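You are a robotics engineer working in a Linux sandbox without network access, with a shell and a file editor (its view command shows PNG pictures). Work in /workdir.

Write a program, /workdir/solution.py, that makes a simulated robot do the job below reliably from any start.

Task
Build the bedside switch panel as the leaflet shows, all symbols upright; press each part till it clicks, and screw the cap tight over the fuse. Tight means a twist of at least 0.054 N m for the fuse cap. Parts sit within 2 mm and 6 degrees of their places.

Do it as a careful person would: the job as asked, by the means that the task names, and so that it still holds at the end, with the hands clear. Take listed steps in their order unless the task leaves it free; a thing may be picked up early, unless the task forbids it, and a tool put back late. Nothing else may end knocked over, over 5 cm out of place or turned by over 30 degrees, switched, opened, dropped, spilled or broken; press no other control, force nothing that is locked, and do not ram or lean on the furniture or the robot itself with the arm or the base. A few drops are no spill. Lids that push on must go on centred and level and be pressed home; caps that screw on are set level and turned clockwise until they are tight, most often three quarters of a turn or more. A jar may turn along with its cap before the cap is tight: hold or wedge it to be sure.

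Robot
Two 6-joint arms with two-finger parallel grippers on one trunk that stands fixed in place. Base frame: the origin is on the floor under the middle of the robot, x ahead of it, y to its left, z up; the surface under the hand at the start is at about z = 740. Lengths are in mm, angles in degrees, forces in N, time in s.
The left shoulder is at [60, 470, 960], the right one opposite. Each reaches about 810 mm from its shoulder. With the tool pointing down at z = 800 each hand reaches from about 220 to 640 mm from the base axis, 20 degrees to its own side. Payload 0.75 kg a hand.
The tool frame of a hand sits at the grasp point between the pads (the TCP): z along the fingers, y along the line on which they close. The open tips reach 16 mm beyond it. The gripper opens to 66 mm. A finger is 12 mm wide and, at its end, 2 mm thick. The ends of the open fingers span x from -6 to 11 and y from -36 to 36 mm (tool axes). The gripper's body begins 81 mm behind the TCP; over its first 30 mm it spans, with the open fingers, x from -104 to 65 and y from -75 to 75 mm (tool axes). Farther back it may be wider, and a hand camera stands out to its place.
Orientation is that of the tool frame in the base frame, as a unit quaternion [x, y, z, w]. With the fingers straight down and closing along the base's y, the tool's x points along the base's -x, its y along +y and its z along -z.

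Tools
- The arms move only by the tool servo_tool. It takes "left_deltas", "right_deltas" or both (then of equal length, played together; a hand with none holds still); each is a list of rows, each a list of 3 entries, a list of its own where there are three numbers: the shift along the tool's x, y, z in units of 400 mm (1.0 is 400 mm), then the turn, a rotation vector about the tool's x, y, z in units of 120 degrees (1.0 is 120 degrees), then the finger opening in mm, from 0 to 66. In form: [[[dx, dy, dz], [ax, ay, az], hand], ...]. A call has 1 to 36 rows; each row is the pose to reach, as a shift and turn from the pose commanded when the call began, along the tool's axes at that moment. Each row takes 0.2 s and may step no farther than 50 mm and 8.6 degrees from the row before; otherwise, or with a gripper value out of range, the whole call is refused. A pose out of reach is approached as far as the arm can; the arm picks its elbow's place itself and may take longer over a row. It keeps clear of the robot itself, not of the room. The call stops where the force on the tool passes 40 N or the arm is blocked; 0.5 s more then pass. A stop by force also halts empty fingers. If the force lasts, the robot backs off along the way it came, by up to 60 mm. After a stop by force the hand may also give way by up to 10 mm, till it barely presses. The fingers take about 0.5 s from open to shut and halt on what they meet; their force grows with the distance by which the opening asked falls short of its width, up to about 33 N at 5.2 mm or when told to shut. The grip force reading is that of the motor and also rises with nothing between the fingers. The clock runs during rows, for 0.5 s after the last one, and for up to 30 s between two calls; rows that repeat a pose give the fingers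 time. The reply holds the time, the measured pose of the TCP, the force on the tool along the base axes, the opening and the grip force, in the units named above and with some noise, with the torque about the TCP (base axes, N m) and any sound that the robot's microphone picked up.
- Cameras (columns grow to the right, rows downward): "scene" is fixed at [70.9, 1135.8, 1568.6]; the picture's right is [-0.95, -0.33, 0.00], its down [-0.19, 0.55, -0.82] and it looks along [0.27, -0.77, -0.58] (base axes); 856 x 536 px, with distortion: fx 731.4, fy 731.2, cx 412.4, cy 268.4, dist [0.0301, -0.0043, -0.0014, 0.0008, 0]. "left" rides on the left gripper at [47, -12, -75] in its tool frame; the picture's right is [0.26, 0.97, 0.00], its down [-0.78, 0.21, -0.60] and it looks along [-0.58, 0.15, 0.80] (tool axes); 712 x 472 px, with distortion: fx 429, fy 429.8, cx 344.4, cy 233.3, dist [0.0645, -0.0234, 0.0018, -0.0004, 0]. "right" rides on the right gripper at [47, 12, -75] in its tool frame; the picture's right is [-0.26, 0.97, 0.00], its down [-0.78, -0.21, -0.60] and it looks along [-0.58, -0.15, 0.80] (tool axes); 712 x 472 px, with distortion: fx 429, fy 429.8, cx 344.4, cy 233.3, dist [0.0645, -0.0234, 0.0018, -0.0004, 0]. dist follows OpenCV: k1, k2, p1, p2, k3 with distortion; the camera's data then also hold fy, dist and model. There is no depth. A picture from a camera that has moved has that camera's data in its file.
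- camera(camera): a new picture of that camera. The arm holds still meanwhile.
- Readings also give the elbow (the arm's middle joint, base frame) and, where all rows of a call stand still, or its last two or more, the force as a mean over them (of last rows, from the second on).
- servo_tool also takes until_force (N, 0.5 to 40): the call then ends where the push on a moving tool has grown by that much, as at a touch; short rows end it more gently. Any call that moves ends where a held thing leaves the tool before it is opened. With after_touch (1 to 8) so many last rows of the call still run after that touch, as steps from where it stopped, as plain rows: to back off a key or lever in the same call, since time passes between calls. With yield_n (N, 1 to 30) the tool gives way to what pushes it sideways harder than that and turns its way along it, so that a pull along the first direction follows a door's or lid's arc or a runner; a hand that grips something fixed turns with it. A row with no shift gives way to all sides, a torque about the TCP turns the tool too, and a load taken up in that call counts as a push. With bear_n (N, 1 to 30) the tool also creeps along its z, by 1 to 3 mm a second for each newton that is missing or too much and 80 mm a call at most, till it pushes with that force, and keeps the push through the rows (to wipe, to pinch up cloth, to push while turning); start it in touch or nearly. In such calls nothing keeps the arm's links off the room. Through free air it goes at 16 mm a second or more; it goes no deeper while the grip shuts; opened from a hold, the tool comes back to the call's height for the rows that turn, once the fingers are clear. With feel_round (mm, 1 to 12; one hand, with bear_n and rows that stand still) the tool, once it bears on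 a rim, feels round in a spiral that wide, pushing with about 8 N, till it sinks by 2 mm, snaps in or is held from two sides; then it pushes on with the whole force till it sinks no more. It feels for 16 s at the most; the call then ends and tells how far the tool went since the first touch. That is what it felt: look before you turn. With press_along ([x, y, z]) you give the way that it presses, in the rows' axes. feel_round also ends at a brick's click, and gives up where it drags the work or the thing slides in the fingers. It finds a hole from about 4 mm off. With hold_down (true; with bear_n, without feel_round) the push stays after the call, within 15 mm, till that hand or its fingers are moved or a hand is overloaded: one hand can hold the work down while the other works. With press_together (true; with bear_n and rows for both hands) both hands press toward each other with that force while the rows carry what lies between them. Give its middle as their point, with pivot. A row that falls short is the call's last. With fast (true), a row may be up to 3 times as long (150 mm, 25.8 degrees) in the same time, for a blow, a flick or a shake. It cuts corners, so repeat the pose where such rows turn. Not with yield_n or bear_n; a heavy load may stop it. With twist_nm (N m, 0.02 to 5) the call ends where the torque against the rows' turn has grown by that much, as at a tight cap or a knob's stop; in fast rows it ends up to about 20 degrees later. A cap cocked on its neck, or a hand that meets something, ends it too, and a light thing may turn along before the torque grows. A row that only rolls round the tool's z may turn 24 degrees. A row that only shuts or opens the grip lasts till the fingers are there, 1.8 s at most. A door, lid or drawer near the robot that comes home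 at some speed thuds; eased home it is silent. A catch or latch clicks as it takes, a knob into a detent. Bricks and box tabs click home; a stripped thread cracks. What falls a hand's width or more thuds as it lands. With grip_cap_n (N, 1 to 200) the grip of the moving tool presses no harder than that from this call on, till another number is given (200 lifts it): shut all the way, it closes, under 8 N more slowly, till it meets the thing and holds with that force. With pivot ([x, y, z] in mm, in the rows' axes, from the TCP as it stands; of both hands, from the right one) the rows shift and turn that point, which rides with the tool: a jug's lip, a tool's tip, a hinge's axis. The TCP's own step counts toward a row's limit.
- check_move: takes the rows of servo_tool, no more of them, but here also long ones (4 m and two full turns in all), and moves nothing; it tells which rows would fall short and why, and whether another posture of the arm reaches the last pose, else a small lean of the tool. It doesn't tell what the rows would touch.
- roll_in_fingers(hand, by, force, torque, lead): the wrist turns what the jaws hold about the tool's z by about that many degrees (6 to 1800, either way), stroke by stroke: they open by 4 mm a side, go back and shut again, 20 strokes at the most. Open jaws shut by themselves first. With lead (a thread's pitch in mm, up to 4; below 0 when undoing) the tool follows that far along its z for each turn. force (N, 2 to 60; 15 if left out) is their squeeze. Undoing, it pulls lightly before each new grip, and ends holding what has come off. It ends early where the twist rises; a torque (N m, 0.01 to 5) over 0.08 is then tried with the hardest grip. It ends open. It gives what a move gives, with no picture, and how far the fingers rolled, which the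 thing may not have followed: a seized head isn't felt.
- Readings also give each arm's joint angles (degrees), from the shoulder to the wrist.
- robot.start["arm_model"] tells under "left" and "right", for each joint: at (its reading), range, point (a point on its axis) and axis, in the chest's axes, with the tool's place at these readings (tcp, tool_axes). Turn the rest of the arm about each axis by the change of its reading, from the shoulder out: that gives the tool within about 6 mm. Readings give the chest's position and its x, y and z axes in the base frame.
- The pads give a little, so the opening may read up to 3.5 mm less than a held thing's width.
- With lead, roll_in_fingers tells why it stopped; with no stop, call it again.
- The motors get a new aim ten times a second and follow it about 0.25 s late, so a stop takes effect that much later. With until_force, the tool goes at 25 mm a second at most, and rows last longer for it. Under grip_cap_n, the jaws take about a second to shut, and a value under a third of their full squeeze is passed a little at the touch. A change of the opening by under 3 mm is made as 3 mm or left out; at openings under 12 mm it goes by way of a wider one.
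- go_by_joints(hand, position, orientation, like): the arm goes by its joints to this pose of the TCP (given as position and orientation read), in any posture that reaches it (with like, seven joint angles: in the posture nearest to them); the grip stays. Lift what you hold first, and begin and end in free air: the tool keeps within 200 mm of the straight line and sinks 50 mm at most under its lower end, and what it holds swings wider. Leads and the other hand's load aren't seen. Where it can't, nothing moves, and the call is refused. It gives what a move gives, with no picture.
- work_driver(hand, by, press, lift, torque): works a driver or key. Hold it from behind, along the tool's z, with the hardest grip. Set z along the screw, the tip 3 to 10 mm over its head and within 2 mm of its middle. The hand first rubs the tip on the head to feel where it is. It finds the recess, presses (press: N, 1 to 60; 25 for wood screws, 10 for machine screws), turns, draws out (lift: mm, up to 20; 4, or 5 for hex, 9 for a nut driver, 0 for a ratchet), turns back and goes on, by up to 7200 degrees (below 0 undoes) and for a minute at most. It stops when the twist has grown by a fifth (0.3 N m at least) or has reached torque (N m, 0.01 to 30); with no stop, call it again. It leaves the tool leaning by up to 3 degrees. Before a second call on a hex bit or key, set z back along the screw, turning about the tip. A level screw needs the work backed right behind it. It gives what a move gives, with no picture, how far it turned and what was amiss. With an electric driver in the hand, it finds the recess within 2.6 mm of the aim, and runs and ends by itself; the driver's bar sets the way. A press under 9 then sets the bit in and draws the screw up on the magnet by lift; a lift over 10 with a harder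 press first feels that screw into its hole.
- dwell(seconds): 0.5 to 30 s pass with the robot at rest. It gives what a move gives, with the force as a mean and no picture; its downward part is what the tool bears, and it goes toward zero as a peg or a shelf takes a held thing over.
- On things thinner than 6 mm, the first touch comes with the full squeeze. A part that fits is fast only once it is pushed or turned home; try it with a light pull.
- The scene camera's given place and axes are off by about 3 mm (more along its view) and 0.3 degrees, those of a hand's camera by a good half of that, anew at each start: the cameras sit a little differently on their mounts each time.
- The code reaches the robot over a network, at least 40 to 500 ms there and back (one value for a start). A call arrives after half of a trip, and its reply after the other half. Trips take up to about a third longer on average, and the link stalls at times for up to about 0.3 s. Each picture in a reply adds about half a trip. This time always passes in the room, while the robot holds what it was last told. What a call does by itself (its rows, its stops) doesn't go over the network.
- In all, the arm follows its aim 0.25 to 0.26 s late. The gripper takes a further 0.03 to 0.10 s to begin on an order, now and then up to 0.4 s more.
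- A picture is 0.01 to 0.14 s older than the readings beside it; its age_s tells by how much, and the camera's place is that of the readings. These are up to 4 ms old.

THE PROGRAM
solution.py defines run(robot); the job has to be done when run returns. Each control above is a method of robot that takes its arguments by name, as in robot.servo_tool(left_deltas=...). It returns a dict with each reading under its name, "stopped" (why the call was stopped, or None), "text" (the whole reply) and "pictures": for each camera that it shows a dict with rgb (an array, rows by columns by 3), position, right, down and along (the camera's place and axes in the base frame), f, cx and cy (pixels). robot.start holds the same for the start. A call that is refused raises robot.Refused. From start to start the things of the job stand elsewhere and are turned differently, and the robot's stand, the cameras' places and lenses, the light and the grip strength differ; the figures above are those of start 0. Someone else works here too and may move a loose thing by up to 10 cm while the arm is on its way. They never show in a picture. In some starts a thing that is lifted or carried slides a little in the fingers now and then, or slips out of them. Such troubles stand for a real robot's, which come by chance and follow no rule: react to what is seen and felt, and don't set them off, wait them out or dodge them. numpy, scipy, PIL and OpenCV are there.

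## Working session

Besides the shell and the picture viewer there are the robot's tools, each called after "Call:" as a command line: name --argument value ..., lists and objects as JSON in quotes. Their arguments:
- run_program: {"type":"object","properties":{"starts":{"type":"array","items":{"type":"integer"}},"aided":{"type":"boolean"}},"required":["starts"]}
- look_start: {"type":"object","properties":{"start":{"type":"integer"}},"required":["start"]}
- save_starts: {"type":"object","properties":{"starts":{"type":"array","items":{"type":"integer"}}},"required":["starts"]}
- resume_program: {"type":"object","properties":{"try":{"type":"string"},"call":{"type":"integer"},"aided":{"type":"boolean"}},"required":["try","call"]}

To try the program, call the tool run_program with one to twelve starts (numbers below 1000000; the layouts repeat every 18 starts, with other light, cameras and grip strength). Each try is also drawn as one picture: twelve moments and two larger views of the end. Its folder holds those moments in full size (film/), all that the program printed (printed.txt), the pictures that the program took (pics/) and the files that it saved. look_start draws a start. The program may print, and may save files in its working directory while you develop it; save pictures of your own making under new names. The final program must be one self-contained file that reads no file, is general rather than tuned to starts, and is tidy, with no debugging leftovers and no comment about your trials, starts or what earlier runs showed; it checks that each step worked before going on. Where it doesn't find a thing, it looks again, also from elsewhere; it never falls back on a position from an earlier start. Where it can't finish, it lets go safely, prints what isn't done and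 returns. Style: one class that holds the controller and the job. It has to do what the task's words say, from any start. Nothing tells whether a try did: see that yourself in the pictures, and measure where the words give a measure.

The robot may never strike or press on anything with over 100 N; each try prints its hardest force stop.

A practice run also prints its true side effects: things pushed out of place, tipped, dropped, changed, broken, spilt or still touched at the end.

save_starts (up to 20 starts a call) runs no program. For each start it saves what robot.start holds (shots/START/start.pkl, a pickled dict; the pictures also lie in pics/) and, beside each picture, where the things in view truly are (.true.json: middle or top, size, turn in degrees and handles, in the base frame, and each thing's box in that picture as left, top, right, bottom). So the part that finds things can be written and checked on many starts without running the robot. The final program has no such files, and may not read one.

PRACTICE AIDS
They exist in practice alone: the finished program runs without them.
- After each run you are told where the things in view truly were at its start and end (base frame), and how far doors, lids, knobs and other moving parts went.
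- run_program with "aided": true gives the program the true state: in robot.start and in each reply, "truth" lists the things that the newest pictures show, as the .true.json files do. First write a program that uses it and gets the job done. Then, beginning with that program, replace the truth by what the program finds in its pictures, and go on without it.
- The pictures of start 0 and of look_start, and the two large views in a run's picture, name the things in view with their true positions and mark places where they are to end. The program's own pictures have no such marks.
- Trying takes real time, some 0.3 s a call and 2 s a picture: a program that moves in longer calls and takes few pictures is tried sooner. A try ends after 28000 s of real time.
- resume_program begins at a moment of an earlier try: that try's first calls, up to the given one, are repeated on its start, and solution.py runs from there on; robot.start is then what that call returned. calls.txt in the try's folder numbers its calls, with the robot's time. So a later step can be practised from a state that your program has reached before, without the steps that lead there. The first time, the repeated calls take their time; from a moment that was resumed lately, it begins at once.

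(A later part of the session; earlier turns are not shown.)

```bash
cd /workdir; cat src/a_geometry.py src/d_0init.py src/d_motion.py src/e_look.py
```

```text
"""Builds the bedside switch panel with two arms and their hand cameras."""
import re
from functools import cache
from itertools import product
from types import SimpleNamespace as Record

import cv2
import numpy as np
from numpy.linalg import inv, norm
from scipy import ndimage
from scipy.optimize import least_squares, linear_sum_assignment
from scipy.spatial import ConvexHull
from scipy.spatial.transform import Rotation

# ---------------------------------------------------------------- geometry (mm, degrees, N)

TABLE = 740.0
X, Y, Z = np.eye(3)


def shift(x=0.0, y=0.0, z=0.0):
    """Translation as a 4 x 4 pose; arrays give a stack of poses."""
    offset = np.stack(np.broadcast_arrays(x, y, z), -1)
    pose = np.tile(np.eye(4), offset.shape[:-1] + (1, 1))
    pose[..., :3, 3] = offset
    return pose


def turn(axis, angle):
    """Rotation about 'x', 'y' or 'z' as a 4 x 4 pose; arrays give a stack of poses."""
    i, j = {'x': (1, 2), 'y': (2, 0), 'z': (0, 1)}[axis]
    angle = np.radians(angle)
    pose = np.tile(np.eye(4), np.shape(angle) + (1, 1))
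    pose[..., i, i] = pose[..., j, j] = np.cos(angle)
    pose[..., j, i] = np.sin(angle)
    pose[..., i, j] = -np.sin(angle)
    return pose


def from_vector(vector):
    """Pose from a shift and a rotation vector."""
    pose = shift(*vector[:3])
    pose[:3, :3] = Rotation.from_rotvec(vector[3:], degrees=True).as_matrix()
    return pose


def to_vector(pose):
    spin = Rotation.from_matrix(pose[..., :3, :3]).as_rotvec(degrees=True)
    return np.concatenate([pose[..., :3, 3], spin], -1)


def apply(pose, points):
    return points @ np.swapaxes(pose[..., :3, :3], -1, -2) + pose[..., None, :3, 3]


def between(first, second, share):
    """The pose that lies this share of the straight way from one pose to another."""
    return first @ from_vector(to_vector(inv(first) @ second) * share)


def apart(first, second):
    """Distance and angle between two poses."""
    step = to_vector(inv(first) @ second)
    return norm(step[..., :3], axis=-1), norm(step[..., 3:], axis=-1)


def line(first, second, step, swing=7.0):
    """Poses on the straight way from one pose to another, no more than a step and a swing apart."""
    distance, angle = apart(first, second)
    count = int(max(distance / step, angle / swing)) + 1
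    return np.array([between(first, second, (k + 1) / count) for k in range(count)])


def heading(pose):
    return np.degrees(np.arctan2(pose[..., 1, 0], pose[..., 0, 0]))


def wrap(angle):
    return (angle + 180) % 360 - 180


def unit(vectors):
    return vectors / (norm(vectors, axis=-1, keepdims=True) + 1e-9)


# ---------------------------------------------------------------- the arms

SIDE = {'left': 1, 'right': -1}
UPPER_ARM, FOREARM, WRIST, TIP = (60.0, 0.0, 300.0), 300.0, 199.8, 16.0
JOINT_RANGE = np.array([[-110, -60, 22, -135, 12, -170], [110, 66, 172, 135, 121, 170]])
# An arm's errors: joint zeros, elbow sag, the shoulder's shift and tilt, the camera's shift and turn on its mount.
ERROR_SPREAD = np.array([1, 0.7, 0.7, 3, 3, 3, 0.1, 10, 6, 3, 0.4, 0.6, 2, 2, 2, 0.2, 0.2, 0.2])
HAND_BALLS = np.array([(0, 0, 0, 58), (0, 38, -62, 65), (0, -38, -62, 65), (-85, 0, -115, 57), (38, 0, -95, 58)])
JOINT_GIVE = np.array([0.2, 0.23, 0.22, 0.4, 0.4, 0.4])  # degrees per N m


def shoulder(hand):
    return np.array([60.0, 470.0 * SIDE[hand], 960.0])


def link_poses(hand, q):
    """Poses of the six joints and of the tool for joint angles q."""
    s, q = -SIDE[hand], np.moveaxis(q, -1, 0)
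    steps = [shift(*shoulder(hand)) @ turn('z', s * q[0]), turn('y', q[1]),
             shift(*UPPER_ARM) @ turn('y', q[2] - 90), shift(FOREARM) @ turn('x', s * q[3]),
             turn('y', q[4]), turn('x', s * q[5]), turn('y', 90) @ shift(z=WRIST)]
    for k in range(1, 7):
        steps[k] = steps[k - 1] @ steps[k]
    return steps


def forward(hand, q):
    return link_poses(hand, q)[-1]


def inverse(hand, pose):
    """Joint angles for a tool pose (elbow up, wrist bent down); NaN where it is too far."""
    s = -SIDE[hand]
    wrist = pose[..., :3, 3] - WRIST * pose[..., :3, 2] - shoulder(hand)
    span, upper, crank = norm(wrist, axis=-1), norm(UPPER_ARM), np.arctan2(UPPER_ARM[0], UPPER_ARM[2])
    with np.errstate(invalid='ignore'):
        lift = np.arccos((upper ** 2 + span ** 2 - FOREARM ** 2) / (2 * upper * span))
        bend = np.arccos((upper ** 2 + FOREARM ** 2 - span ** 2) / (2 * upper * FOREARM))
    q1 = np.degrees(np.arctan2(wrist[..., 1], wrist[..., 0]))
    q2 = 90 - np.degrees(np.arcsin(wrist[..., 2] / span) + lift + crank)
    q3 = 180 - np.degrees(bend - crank)
    rest = turn('y', 90 - q2 - q3) @ turn('z', -q1) @ pose @ turn('y', -90)
    q4 = np.degrees(np.arctan2(rest[..., 1, 0], -rest[..., 2, 0]))
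    q5 = np.degrees(np.arccos(np.clip(rest[..., 0, 0], -1, 1)))
    q6 = np.degrees(np.arctan2(rest[..., 0, 1], rest[..., 0, 2]))
    return np.stack([s * q1, q2, q3, s * q4, q5, s * q6], -1)


def body_gap(hand, poses):
    """How far the hand, taken as a few balls, stays off the robot's stand and the column of its own arm."""
    x, y, z = np.moveaxis(apply(poses, HAND_BALLS[:, :3]), -1, 0)
    stand = np.hypot((x - 157).clip(0), (z - 815).clip(0))
    column = np.hypot((np.hypot(x - 60, y - 470 * SIDE[hand]) - 78).clip(0), (z - 891).clip(0))
    return (np.minimum(stand, column) - HAND_BALLS[:, 3]).min(-1)


def levers(hand, q):
    """Joint torques (N m) for each newton on the fingertips, 6 x 3."""
    links = link_poses(hand, q)
    tip = links[6][:3, 3] + TIP * links[6][:3, 2]
    s = -SIDE[hand]
    axes = [s * Z, Y, Y, s * X, Y, s * X]
    return np.array([np.cross(link[:3, :3] @ axis, tip - link[:3, 3]) for link, axis in zip(links, axes)]) / 1000


def weight_torques(q):
    """Rough torques (N m) of the arm's own weight at the shoulder and the elbow."""
    upper, fore = np.radians(q[..., 1]), np.radians(q[..., 1] + q[..., 2] - 90)
    hand = np.cos(fore) * np.cos(np.radians(q[..., 4])) \
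        - np.sin(fore) * np.sin(np.radians(q[..., 4])) * np.cos(np.radians(q[..., 3]))
    elbow = 4.4 * np.cos(fore) + 0.75 * hand
    return elbow + 7.9 * np.sin(upper) + 1.6 * np.cos(upper), elbow


def joint_lag(q):
    """Middle and half width of the band in which an aim leaves a joint standing at q."""
    at_shoulder, at_elbow = weight_torques(q)
    return (np.array([0, -0.128 * at_shoulder, -0.07 * at_elbow, 0, -0.13, 0]),
            np.array([0.16, 0.3 + 0.055 * abs(at_shoulder), 0.36, 0.15, 0.21, 0.18]))


def footing(hand, errors):
    """The move that takes an arm from where it is read to stand to where it does."""
    return shift(*shoulder(hand)) @ from_vector(np.r_[errors[7:12], 0]) @ shift(*-shoulder(hand))


def true_tool(hand, errors, q):
    """Where the tool truly is at the read angles q."""
    q = q + errors[:6]
    q[..., 2] += errors[6] * (weight_torques(q)[1] - 4)
    return footing(hand, errors) @ forward(hand, q)


def read_angles(hand, errors, pose):
    """The joint readings at which the tool truly has this pose."""
    q = inverse(hand, inv(footing(hand, errors)) @ pose)
    q[..., 2] -= errors[6] * (weight_torques(q)[1] - 4)
    return q - errors[:6]


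def tool_at(tip, bearing, lean=0.0):
    """Tool pose with its fingertips at a point and its camera toward a bearing; lean lowers the camera."""
    return shift(*np.moveaxis(np.asarray(tip, float), -1, 0)) @ turn('z', bearing) @ turn('x', 180) \
        @ turn('y', -np.asarray(lean)) @ shift(z=-TIP)


class PanelBuilder:
    """Controller and job."""

    def __init__(self, robot):
        self.robot, self.random = robot, np.random.default_rng(0)
        self.snaps = self.pops = 0  # how often a part was heard to click home and to spring loose
        self.arms = {hand: Record(errors=0 * ERROR_SPREAD, opening=66.0, held=None, parked=False, barred=[])
                     for hand in SIDE}
        self.note(robot.start)
        for hand, arm in self.arms.items():
            arm.mount = inv(arm.read) @ given_camera(robot.start['pictures'][hand])
            self.lose_aim(hand)
        self.panel, self.block = new_thing('base'), new_thing('block')
        self.parts = [new_thing(kind, seat) for kind, seat in LEAFLET]
        self.things = [self.panel, self.block, *self.parts]
        self.clutter = stamp([]) + 80  # how high unknown things may stand
        self.mat = stamp([]) > 0  # where things may be put down
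        self.brim = np.inf  # the y from which on the table may be pale
        self.lane = stamp([]) > 0  # what has to stay free for the base to pass
        self.sightings = []  # of big parts, on which the arms are calibrated
        self.moored = False  # whether the base has come to where it is worked on
        self.setbacks = 0  # in the present step; the more there were, the more its plans vary
        self.blocked = None  # a part for which no grip was free
        self.seen = None  # the panel's pose as the working arm last saw it, that arm's errors included
        self.berth = None  # where the panel is to go, till it is there

    def part(self, kind):
        return next(thing for thing in self.things if thing.kind == kind)

    # ------------------------------------------------------------ moving

    def note(self, reply):
        """Takes in the readings of a reply."""
        self.reply = reply
        sounds = ' '.join(re.findall('heard: .*', reply['text']))
        self.snaps += sounds.count('snap') + sounds.count('click')
        self.pops += sounds.count('pop')
        for hand, arm in self.arms.items():
            pose = shift(*reply[hand + '_position'])
            pose[:3, :3] = Rotation.from_quat(reply[hand + '_orientation']).as_matrix()
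            arm.read, arm.q = pose, inverse(hand, pose)
            arm.width, arm.force = reply[hand + '_gripper_width'], np.array(reply[hand + '_contact_force'])
            arm.twist = -pose[:3, 2] @ reply[hand + '_wrist_torque']
            if arm.held:
                arm.held.pose = self.tool(hand) @ inv(arm.grip)

    @staticmethod
    def other(hand):
        return 'left' if hand == 'right' else 'right'

    def tool(self, hand):
        arm = self.arms[hand]
        return true_tool(hand, arm.errors, arm.q)

    def angles(self, hand, pose):
        return read_angles(hand, self.arms[hand].errors, pose)

    def send(self, hand, aims, opening=None, **options):
        """Plays aims (poses as the robot reads them) in rows that it accepts. False if it was stopped."""
        arm = self.arms[hand]
        arm.opening = arm.opening if opening is None else float(opening)
        poses = []
        for last, aim in zip([arm.aim] + aims, aims):
            poses += list(line(last, aim, 48, 8.3))
        while poses:
            now, poses = poses[:36], poses[36:]
            steps = to_vector(inv(arm.aim) @ np.array(now))
            rows = [[(step[:3] / 400).tolist(), (step[3:] / 120).tolist(), arm.opening] for step in steps]
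            self.note(self.robot.servo_tool(**{hand + '_deltas': rows}, **options))
            arm.aim = now[-1]
            short = re.findall(r'out of reach.*?row (\d+)', self.reply['text'])
            arm.barred += [inverse(hand, now[int(row) - 1]) for row in short]
            halted = self.reply['stopped'] or short
            if halted:
                self.lose_aim(hand)
            if arm.held and arm.width < 0.6 * arm.hold - 0.5:
                arm.held.fallen, arm.held.checked, arm.held = True, False, None
                raise Setback('it slipped out of the fingers')
            if halted:
                return False
        return True

    def lose_aim(self, hand):
        """After a stop the robot's aim is about where the arm stands; the next moves will tell better."""
        arm = self.arms[hand]
        arm.aim, arm.doubt = arm.read, 1.0

    def follow(self, hand, path, opening=None, push=None, **options):
        """Moves through joint angles, leading each joint by its lag and by what it takes to push with some force."""
        arm = self.arms[hand]
        aims, before, q, way = [], arm.q, arm.q, 0
        for goal, force in zip(path, np.broadcast_to(0 if push is None else push, (len(path), 3))):
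            sag, band = joint_lag(goal)
            way = np.clip(way + (goal - q) / 0.12, -1, 1)
            aims.append(forward(hand, goal + sag + band * way + JOINT_GIVE * (levers(hand, goal) @ force)))
            q = goal
        if not self.send(hand, aims, opening, **options):
            return False
        if push is not None:
            arm.doubt = 1.0
        elif abs(arm.force[2]) < 12:
            aim = inverse(hand, arm.aim)
            gap = arm.q - (np.clip(before, aim - sag - band, aim - sag + band) if len(path) == 1 else q)
            arm.aim = forward(hand, aim + (arm.doubt if abs(gap).max() < 1 else 0.9) * gap)
            arm.doubt = max(0.3, arm.doubt * 0.65)
        return True

    def wiggle(self, hand, pose, down, across):
        """Pushes down at a pose while a sideways force goes round twice and dies away."""
        angles, sizes = np.arange(16) * np.pi / 4, across * np.interp(range(16), (0, 2, 10, 15), (0, 1, 1, 0))
        forces = np.c_[sizes * np.cos(angles), sizes * np.sin(angles), np.full(16, -down)]
        return self.follow(hand, [self.angles(hand, pose)] * 16, push=forces)

    def slide(self, hand, pose, opening=None, step=25, **options):
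        """Moves the tool straight to a true pose."""
        path = self.angles(hand, line(self.tool(hand), pose, step))
        if np.isnan(path).any():
            raise Setback('that is out of reach')
        return self.follow(hand, path, opening, **options)

    def travel(self, hand, pose, opening=None, parking=False):
        """Takes the tool to a true pose, over all that stands between, and no higher than need be."""
        arm, start = self.arms[hand], self.tool(hand)
        if not parking and not self.arms[self.other(hand)].parked:
            self.park(self.other(hand))
        arm.parked, heights, opening = parking, self.terrain(arm.held).wide, None if arm.held else opening
        points = [BODY_POINTS, finger_points(arm.width), finger_points(arm.opening if opening is None else opening)]
        points = np.vstack(points + ([apply(inv(arm.grip), foot_points(arm.held.shape))] if arm.held else []))
        mid = between(start, pose, 0.5)[:3, 3]
        inward = tool_at(shoulder(hand) + 400 * unit((mid - shoulder(hand)) * [1, 1, 0]) - 60 * Z, 180)
        for via, level in product(([], [inward]), TABLE + np.arange(0, 200, 15)):
            stops = [shift(z=max(0, level - end[2, 3])) @ end for end in [start, *via, pose]]
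            way = np.vstack([self.sweep(hand, *pair) for pair in zip(stops, stops[1:])])
            if (self.room(hand, way) > -4).all() and lowest(way, points, heights).min() > 4:
                break
        else:
            raise Setback('there is no free way')
        path = [line(start, stops[0], 20), way, line(stops[-1], pose, 15)]
        path = [leg for leg, last in zip(path, (start, None, stops[-1])) if last is None or apart(last, leg[-1])[0] > 1]
        if not self.follow(hand, self.angles(hand, np.vstack(path)), opening):
            raise Setback('the arm was stopped on its way')

    def sweep(self, hand, start, goal):
        """Poses from one to another with all joints turning evenly and the height changing evenly."""
        ends, errors = self.angles(hand, np.array([start, goal])), self.arms[hand].errors
        if np.isnan(ends).any():
            return goal[None] * np.nan
        way = forward(hand, np.linspace(*ends, 21))
        distance, angle = apart(way[:-1], way[1:])
        count = int(20 * max(distance.max() / 36, angle.max() / 7.6)) + 2
        way = true_tool(hand, errors, np.linspace(*ends, count))
        way[:, 2, 3] = np.linspace(start[2, 3], goal[2, 3], count)
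        return way[1:]

    def park(self, hand):
        """Takes a hand out of the way of the other."""
        self.travel(hand, tool_at([330, SIDE[hand] * 520, 980], 180), 66, parking=True)

    def settle(self, hand, pose, within=1.0, tries=4, **options):
        """Slides to a pose and corrects till the fingertips are that near it. False if they land on something."""
        for _ in range(tries):
            if not self.slide(hand, pose, **options) or self.miss(hand, pose)[2] > 4.5:
                return False
            if norm(self.miss(hand, pose) * [1, 1, 0.7]) < within:
                break
        return True

    def miss(self, hand, tool):
        """How far the fingertips are from where they would be with the tool at this pose."""
        return ((self.tool(hand) - tool) @ [0, 0, TIP, 1])[:3]

    def fingers(self, hand, opening, **options):
        """Sets the fingers and waits for them."""
        self.send(hand, [self.arms[hand].aim] * 3, opening, **options)
        return self.arms[hand].width

    # ------------------------------------------------------------ pictures

    def camera(self, picture):
        """True pose of the camera that took a picture."""
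        arm = self.arms[picture.hand]
        return true_tool(picture.hand, arm.errors, picture.q) @ arm.mount @ from_vector(arm.errors[12:])

    def snap(self, hand):
        return self.develop(hand, self.robot.camera(camera=hand)['pictures'][hand])

    def develop(self, hand, shot):
        """A picture freed of distortion, with a mask of what the fingers leave to be seen."""
        lens = np.array([[shot['f'], 0, shot['cx']], [0, shot['fy'], shot['cy']], [0, 0, 1]])
        rgb = cv2.undistort(np.float32(shot['rgb']) + 1, lens, np.array(shot['dist']))
        tone = np.float16(tones(rgb))
        picture = Record(hand=hand, lens=lens, rgb=np.uint8(blur(rgb, 0.6) * 0.996), tone=tone)
        packed = cache(lambda colour: cv2.dilate(np.uint8(255 * likeness(np.float32(tone), colour)), np.ones((3, 3))))
        picture.likes = lambda colour: packed(colour) / np.float32(255)
        picture.mask = cv2.erode(np.float32(rgb[..., 0] > 0.99), np.ones((9, 9)), borderValue=0)
        arm = self.arms[hand]
        picture.q = inverse(hand, given_camera(shot) @ inv(arm.mount))
        for solid, side in product(FINGER, (-1, 1)):
            corners = project(picture, arm.mount @ from_vector(arm.errors[12:]),
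                              (solid + arm.width / 2 * Y) * [1, side, 1])
            cv2.fillConvexPoly(picture.mask, cv2.convexHull(np.int32(corners)), 0)
        if not arm.held:
            picture.mask = cv2.erode(picture.mask, np.ones((21, 21)))
        return picture

    def look(self, hand, point, distance, bearing=None, lean=-10):
        """A picture of a point from about this distance, bearing and lean; None if the arm can't take one."""
        arm = self.arms[hand]
        bearings, leans = (grid.ravel() for grid in np.meshgrid(np.arange(0, 360, 15), np.arange(-30, 31, 10)))
        sight = apply(arm.mount, np.array([0, -0.25, 0.97]) * distance)[0]
        poses = tool_at(point, bearings, leans) @ shift(*(TIP * Z - sight))
        cost = self.effort(hand, poses, 66, self.terrain(), 20) + abs(leans - lean) / 30
        cost += abs(self.angles(hand, poses) - arm.q).sum(-1) / 300 if bearing is None \
            else abs(wrap(bearings - bearing)) / 40
        if not np.isfinite(cost).any():
            return None
        self.travel(hand, poses[np.nanargmin(cost)], 66)
        picture = self.snap(hand)
        if arm.held:
            picture.mask *= 1 - self.covered(picture, [arm.held])
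        return picture

    def survey(self, hand, skew=0):
        """Pictures of a hand's half of the table."""
        side = SIDE[hand]
        pictures = [self.look(hand, [x, side * y, TABLE], 340, 180 + side * (skew - (470 - y) / 12)) for x, y in SURVEY]
        return [picture for picture in pictures if picture]

    def views(self, hand, point, distance, turns):
        """Pictures of a point from several sides, given as turns from the way that the arm comes, and leans."""
        way = shoulder(hand) - point
        pictures = [self.look(hand, point, distance, np.degrees(np.arctan2(way[1], way[0])) + angle, lean)
                    for angle, lean in turns]
        return [picture for picture in pictures if picture]
```

```bash
cd /workdir; cat devwrap.py; cat an33.py; cat sm.py; cat lg.sh
```

```text
"development wrapper: logging, truth comparison, checkpoints"
import sys,os,pickle,time,copy,traceback
sys.path.insert(0,'/workdir')
np.set_printoptions(suppress=True,linewidth=220,formatter={'float':'{:.1f}'.format})
NAME={'switch panel base':'base','grid frame':'frame','cover plate':'cover','fuse block':'block','light switch':'light','lamp switch':'lamp','cooling switch':'cooling','privacy switch':'privacy','housekeeping switch':'housekeeping','charger module':'charger','socket module':'socket','fuse holder':'holder','fan regulator':'regulator','regulator knob':'knob','fuse cap':'cap','fuse':'fuse'}
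SLIDES=4
class Stop(Exception): pass
class Spy:
    def __init__(s,robot): s.r=robot; s.start=robot.start; s.n=0; s.truth=None; s.wait=0; s.Refused=robot.Refused
    def __getattr__(s,name):
        def call(**k):
            s.n+=1; t=time.time(); r=getattr(s.r,name)(**k); s.wait+=time.time()-t
            if name=='camera': s.truth=r.get('truth'); s.shot=r['pictures'][k['camera']]
            if r.get('stopped'): LOG('   STOPPED',r['stopped'][:150])
            for l in r['text'].split('\n'):
                if l.startswith('heard') or 'out of reach' in l: LOG('   ',l[:160])
            return r
        return call
FLOG=open('log.txt','w')
def LOG(*a): print('#%d'%SPY.n,*a,file=FLOG,flush=True)
def tp(p): return '%s y%.1f t%.1f'%(p[:3,3]-[0,0,740],heading(p) if abs(p[2,2])>.5 else np.degrees(np.arctan2(-p[1,2],-p[0,2])),np.degrees(np.arccos(np.clip(p[2,2],-1,1)))) if p is not None else None
def small(t): return Record(**{k:v for k,v in vars(t).items() if k!='shape'})
class Dev(PanelBuilder):
    def save(s,tag):
        if getattr(s,'saved',None)==SPY.n and tag!='end': return
        s.saved=SPY.n
        pickle.dump({k:v for k,v in vars(s).items() if k not in('robot',)},open('ck_%d.pkl'%SPY.n,'wb')); LOG('====',tag,'real %.0f sim %.0f'%(time.time()-T0,s.reply['time_s']))
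    def snap(s,hand):
        p=super().snap(hand); p.n=SPY.n; sh=SPY.shot
        os.makedirs('d',exist_ok=True); cv2.imwrite('d/%04d.png'%SPY.n,sh['rgb'][...,::-1])
        pickle.dump(dict(hand=hand,shot={k:v for k,v in sh.items() if k!='rgb'},arms=copy.deepcopy({h:Record(**{k:(v if k!='held' else v and [t is v for t in s.things].index(True)) for k,v in vars(a).items()}) for h,a in s.arms.items()}),things=[small(t) for t in s.things],truth=SPY.truth),open('d/%04d.pkl'%SPY.n,'wb'))
        return p
    def tr(s,t):
        if not SPY.truth or t.pose is None: return ''
        l=[x for x in SPY.truth if x['name'] in NAME]
        if not l: return ''
        x=min(l,key=lambda x:norm(x['centre']-centre(t))+10*(NAME[x['name']]!=t.kind)); return '| true %s d=%s y%d t%d z%s'%(NAME[x['name']],centre(t)-x['centre'],x['yaw'],x['tilt'],x['foot_top_z'][0])
    def fit_near(s,*a,**k):
        f=super().fit_near(*a,**k); s.fits=getattr(s,'fits',[])+[f]; return f
    def plan_drag(s):
        p=super().plan_drag(); LOG('  drag',p.hand,p.grip[:3,3],'->',tp(p.spot[-1])); return p
    def fit(s,*a,**k):
        s.lastfit=f=super().fit(*a,**k); return f
    def calibrate_by(s,pictures,things,rough=False):
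        r=super().calibrate_by(pictures,things,rough); LOG('calibrate',len(r[0]),'share %.2f'%r[1],[tp(t.pose) for t in things]); return r
    def find(s,t,pictures,region,odd=False):
        r=super().find(t,pictures,region,odd); LOG('  find',t.kind,r,tp(t.pose)); return r
    def observe(s,t,pictures):
        b=t.pose; s.fits=[]; r=super().observe(t,pictures); s.lastfit=max(s.fits,key=lambda f:f.share) if s.fits else s.lastfit; LOG('  observe',t.kind,r,'%.2f/%d'%(s.lastfit.share,s.lastfit.count),tp(t.pose),'known' if t.known else '','moved %.1f %.1f'%apart(b,t.pose) if t.pose is not None else '',s.tr(t)); return r
    def plan(s,t,aside=()):
        t0=time.time(); p=super().plan(t,aside); LOG('  plan',t.kind,p.hand,'lean %.0f'%np.degrees(np.arccos(np.clip(-(t.pose@p.grip)[2,2],-1,1))),'q',s.angles(p.hand,t.pose@p.grip).round(),'->',tp(p.spot),'%.1fs'%(time.time()-t0)); return p
    def strays(s,hand):
        r=super().strays(hand); LOG('  strays',r); return r
    def hindrance(s,t):
        r=super().hindrance(t); LOG('  hindrance of',t.kind,r and r.kind); return r
    def choose_berth(s):
        b=super().choose_berth(); LOG('berth',tp(b)); return b
    def check_hold(s,hand):
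        a=s.arms[hand]; g=a.grip; p=super().check_hold(hand); LOG('  hold',a.held.kind,'w',a.width,'%.2f/%d'%(s.lastfit.share,s.lastfit.count),to_vector(inv(g)@a.grip),s.tr(a.held)); return p
    def see_panel(s,picture,part):
        b=s.panel.pose
        try: return super().see_panel(picture,part)
        finally: LOG('  aim','%.2f/%d'%(s.lastfit.share,s.lastfit.count),'panel moved',to_vector(inv(b)@s.lastfit.pose))
    def find_aloft(s,t,hand,guess):
        t0=time.time(); r=super().find_aloft(t,hand,guess); LOG('  aloft',t.kind,bool(r),'%.2f/%d'%(s.lastfit.share,s.lastfit.count),'off',to_vector(inv(s.panel.pose@t.seat)@t.pose) if r else '',s.tr(t)); return r
    def fingers(s,hand,*a,**k):
        r=super().fingers(hand,*a,**k)
        if SLIDES>4: LOG('    fingers',r)
        return r
    def wiggle(s,hand,pose,down,across):
        r=super().wiggle(hand,pose,down,across); LOG('    wiggle',across,'miss',s.miss(hand,pose),'F',s.arms[hand].force); return r
    def press_on(s,hand,point,*a):
        r=super().press_on(hand,point,*a); LOG('   press_on',point,'gap %.1f'%r,s.snaps,s.pops); return r
    def turn_cap(s,hand,*a):
        s.save('turn cap'); s.tw=[]; r=super().turn_cap(hand,*a); LOG('   turned',r,' '.join('%d'%round(100*x) for x in s.tw)); s.tw=None; return r
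    def take_cap_anew(s,hand,way):
        w=s.arms[hand].width; tw,s.tw=getattr(s,'tw',None),None; r=super().take_cap_anew(hand,way); s.tw=tw
        LOG('   regrip w %.1f -> %.1f q6 %.0f'%(w,s.arms[hand].width,s.arms[hand].q[5]),s.tr(s.part('cap'))); return r
    def follow(s,hand,*a,**k):
        r=super().follow(hand,*a,**k)
        if getattr(s,'tw',None) is not None: s.tw.append(s.arms[hand].twist)
        return r
    def check_fuse(s,hand):
        try: super().check_fuse(hand)
        finally: LOG('  check fuse',s.tr(s.part('fuse')))
    def insert(s,t,hand):
        s.save('insert '+t.kind); return super().insert(t,hand)
    def retire(s):
        if all(t.fitted for t in s.parts):
            s.views('right',centre(s.panel),260,[(0,-10)]); LOG('FINAL',verdict(SPY.truth))
        super().retire()
    def slide(s,hand,pose,*a,**k):
        r=super().slide(hand,pose,*a,**k); arm=s.arms[hand]
        if k.get('step',25)<=SLIDES: LOG('    slide push',norm(k.get('push',0)),'miss',((s.tool(hand)-pose)@[0,0,TIP,1])[:3],'F',arm.force,'w',arm.width)
        return r
    def attempt(s,what,step,*a,**k):
        s.save(what)
        if what==STOP_AT: raise Stop()
        return super().attempt(what,step,*a,**k)
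    def take(s,t,choose):
        s.save('take '+t.kind); return super().take(t,choose)
    def report(s,what,setback):
        LOG('!! SETBACK',traceback.format_exc().split('\n')[-2]); s.nset=getattr(s,'nset',0)+1; print(what,setback)
        if isinstance(setback,Stop): raise setback
        if not isinstance(setback,Setback): LOG(traceback.format_exc()[-900:])
        if s.nset>MAX_SETBACKS: raise Stop()
def verdict(truth):
    if not truth: return ''
    b=[x for x in truth if x['name']=='switch panel base']
    if not b: return 'no base'
    P=shift(*b[0]['centre'][:2],TABLE)@turn('z',b[0]['yaw']); out=[]
    for k,seat in LEAFLET:
        c=apply(P@seat,SHAPES[k].middle)[0]; l=[x for x in truth if NAME.get(x['name'])==k]
        if not l: out.append(k+' unseen'); continue
        x=min(l,key=lambda x:norm(x['centre']-c)); d=x['centre']-c; dy=wrap(x['yaw']-b[0]['yaw'])
        if norm(d[:2])>2.5 or abs(d[2])>1.3 or x['tilt']>3 or (k not in ROUND+('cover',) and abs(dy)>4): out.append('%s %s %d'%(k,d,dy))
    return out
def refresh(J):
    seats={id(t):s for t,(k,s) in zip(J.parts,LEAFLET)}
    for t in J.things[1:]: t.shape=SHAPES[t.kind]; t.seat=seats.get(id(t))
def run(robot):
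    global SPY,T0
    SPY=Spy(robot); T0=time.time()
    if RESUME:
        J=Dev.__new__(Dev); vars(J).update(pickle.load(open('/workdir/runs/'+RESUME,'rb'))); J.robot=SPY; SPY.n=int(RESUME.split('_')[-1][:-4]); J.brim=getattr(J,'brim',250); [vars(a).setdefault('barred',[]) for a in J.arms.values()]; J.pops=getattr(J,'pops',0); J.snaps=getattr(J,'snaps',sum(p.fitted and p.kind not in('fuse','cap') for p in J.parts)); J.blocked=getattr(J,'blocked',None); J.setbacks=J.nset=0; [setattr(a,'errors',np.insert(a.errors,10,[0,0])) for a in J.arms.values() if len(a.errors)==16]; refresh(J); J.carve([])
    else: J=Dev(SPY)
    try:
        if SCRIPT: SCRIPT(J)
        else: J.run()
    except Stop: print('stopped')
    except Exception: LOG('CRASH',traceback.format_exc()[-1500:]); print('CRASH')
    finally:
        import resource; J.save('end'); LOG('cpu %.0f rss %d'%(time.process_time(),resource.getrusage(0).ru_maxrss/1000)); J.save('end')
from off import *
J=loadck('070_start32/ck_396.pkl'); t=J.part('cooling'); J.setbacks=0
print(t.pose,t.known)
p=J.plan(t); print(p.spot); print(p.grip)
ways=grips('cooling'); T=J.terrain(t)
for name,q in (('now',t.pose),('spot',p.spot)):
    e=J.grip_efforts(t,ways,q[None],T)[:,0]; print(name,[(s,k,round(e[s,k],2)) for s,k in zip(*np.nonzero(np.isfinite(e)))])
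h=J.fitting_efforts(t,ways,J.panel.pose); print([(s,k,round(h[s,k],2)) for s,k in zip(*np.nonzero(np.isfinite(h)))])
T=J.terrain(among=J.others(t)); poses,dr=J.places(t,T); print(len(poses))
eff=np.concatenate([J.grip_efforts(t,ways,s,T) for s in np.array_split(poses,12)],1)
hold=h.copy()
for it in range(5):
    onward=eff+(dr+(eff+hold[:,None]).min((0,2)).clip(max=30))[:,None]; hold=np.minimum(hold,onward.min(1)); print(it,hold[0,14:32].round(1))
im=mapim(J,t)
for q in poses: cv2.circle(im,(int((800-150-q[1,3])/2.5*2),int((100+675-q[0,3])/2.5*2)),1,(255,255,255),-1)
cv2.imwrite('v/map.png',im[:420])
"sm.py run...: one-line story of each run"
import sys,re,glob
for pat in sys.argv[1:]:
  for d in sorted(glob.glob('/workdir/runs/'+pat+'*')):
    out=[]; last=None; L=open(d+'/log.txt').read().split('\n'); takes=0; F=0
    for i,l in enumerate(L):
        m=re.match(r'#(\d+) +(.*)',l)
        if not m: continue
        n,t=m.groups()
        if t.startswith('==== take'): out.append('+')
        elif t.startswith('===='): out.append(' %s@%s'%(t.split()[1][:5],n))
        elif t.startswith('heard'):
            f=re.search(r'F \[\S+ \S+ (\S+)\] w (\S+)',L[i+1]); out.append('(%s%s)'%(t[7:].replace('snap',''),'%.0f%s'%(float(f[1]),'p'*(float(f[2])<1)) if f else ''))
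        elif t.startswith('STOPPED'): out.append('[STOP@%s]'%n)
        elif t.startswith('!!'): out.append('[!%s@%s]'%(t.split('Setback:')[-1].strip()[:28],n))
        elif t.startswith('CRASH'): out.append('[CRASH@%s]'%n)
        elif t.startswith('observe') and ' False ' in t: out.append('[gone %s@%s]'%(t.split()[1][:5],n))
        elif t.startswith('drag'): pass
    print(d.split('/')[-1]+':',''.join(out),re.findall(r'real \d+ sim \d+',L[-2])[:1])
#!/bin/bash
# lg.sh run [from] [to] [pattern]
awk -F'[# ]' -v a=${2:-0} -v b=${3:-99999} '!/^#/ || ($2>=a && $2<=b)' runs/$1/log.txt | grep -v "  find" | grep -E "${4:-.}" | cut -c1-${W:-150}
```

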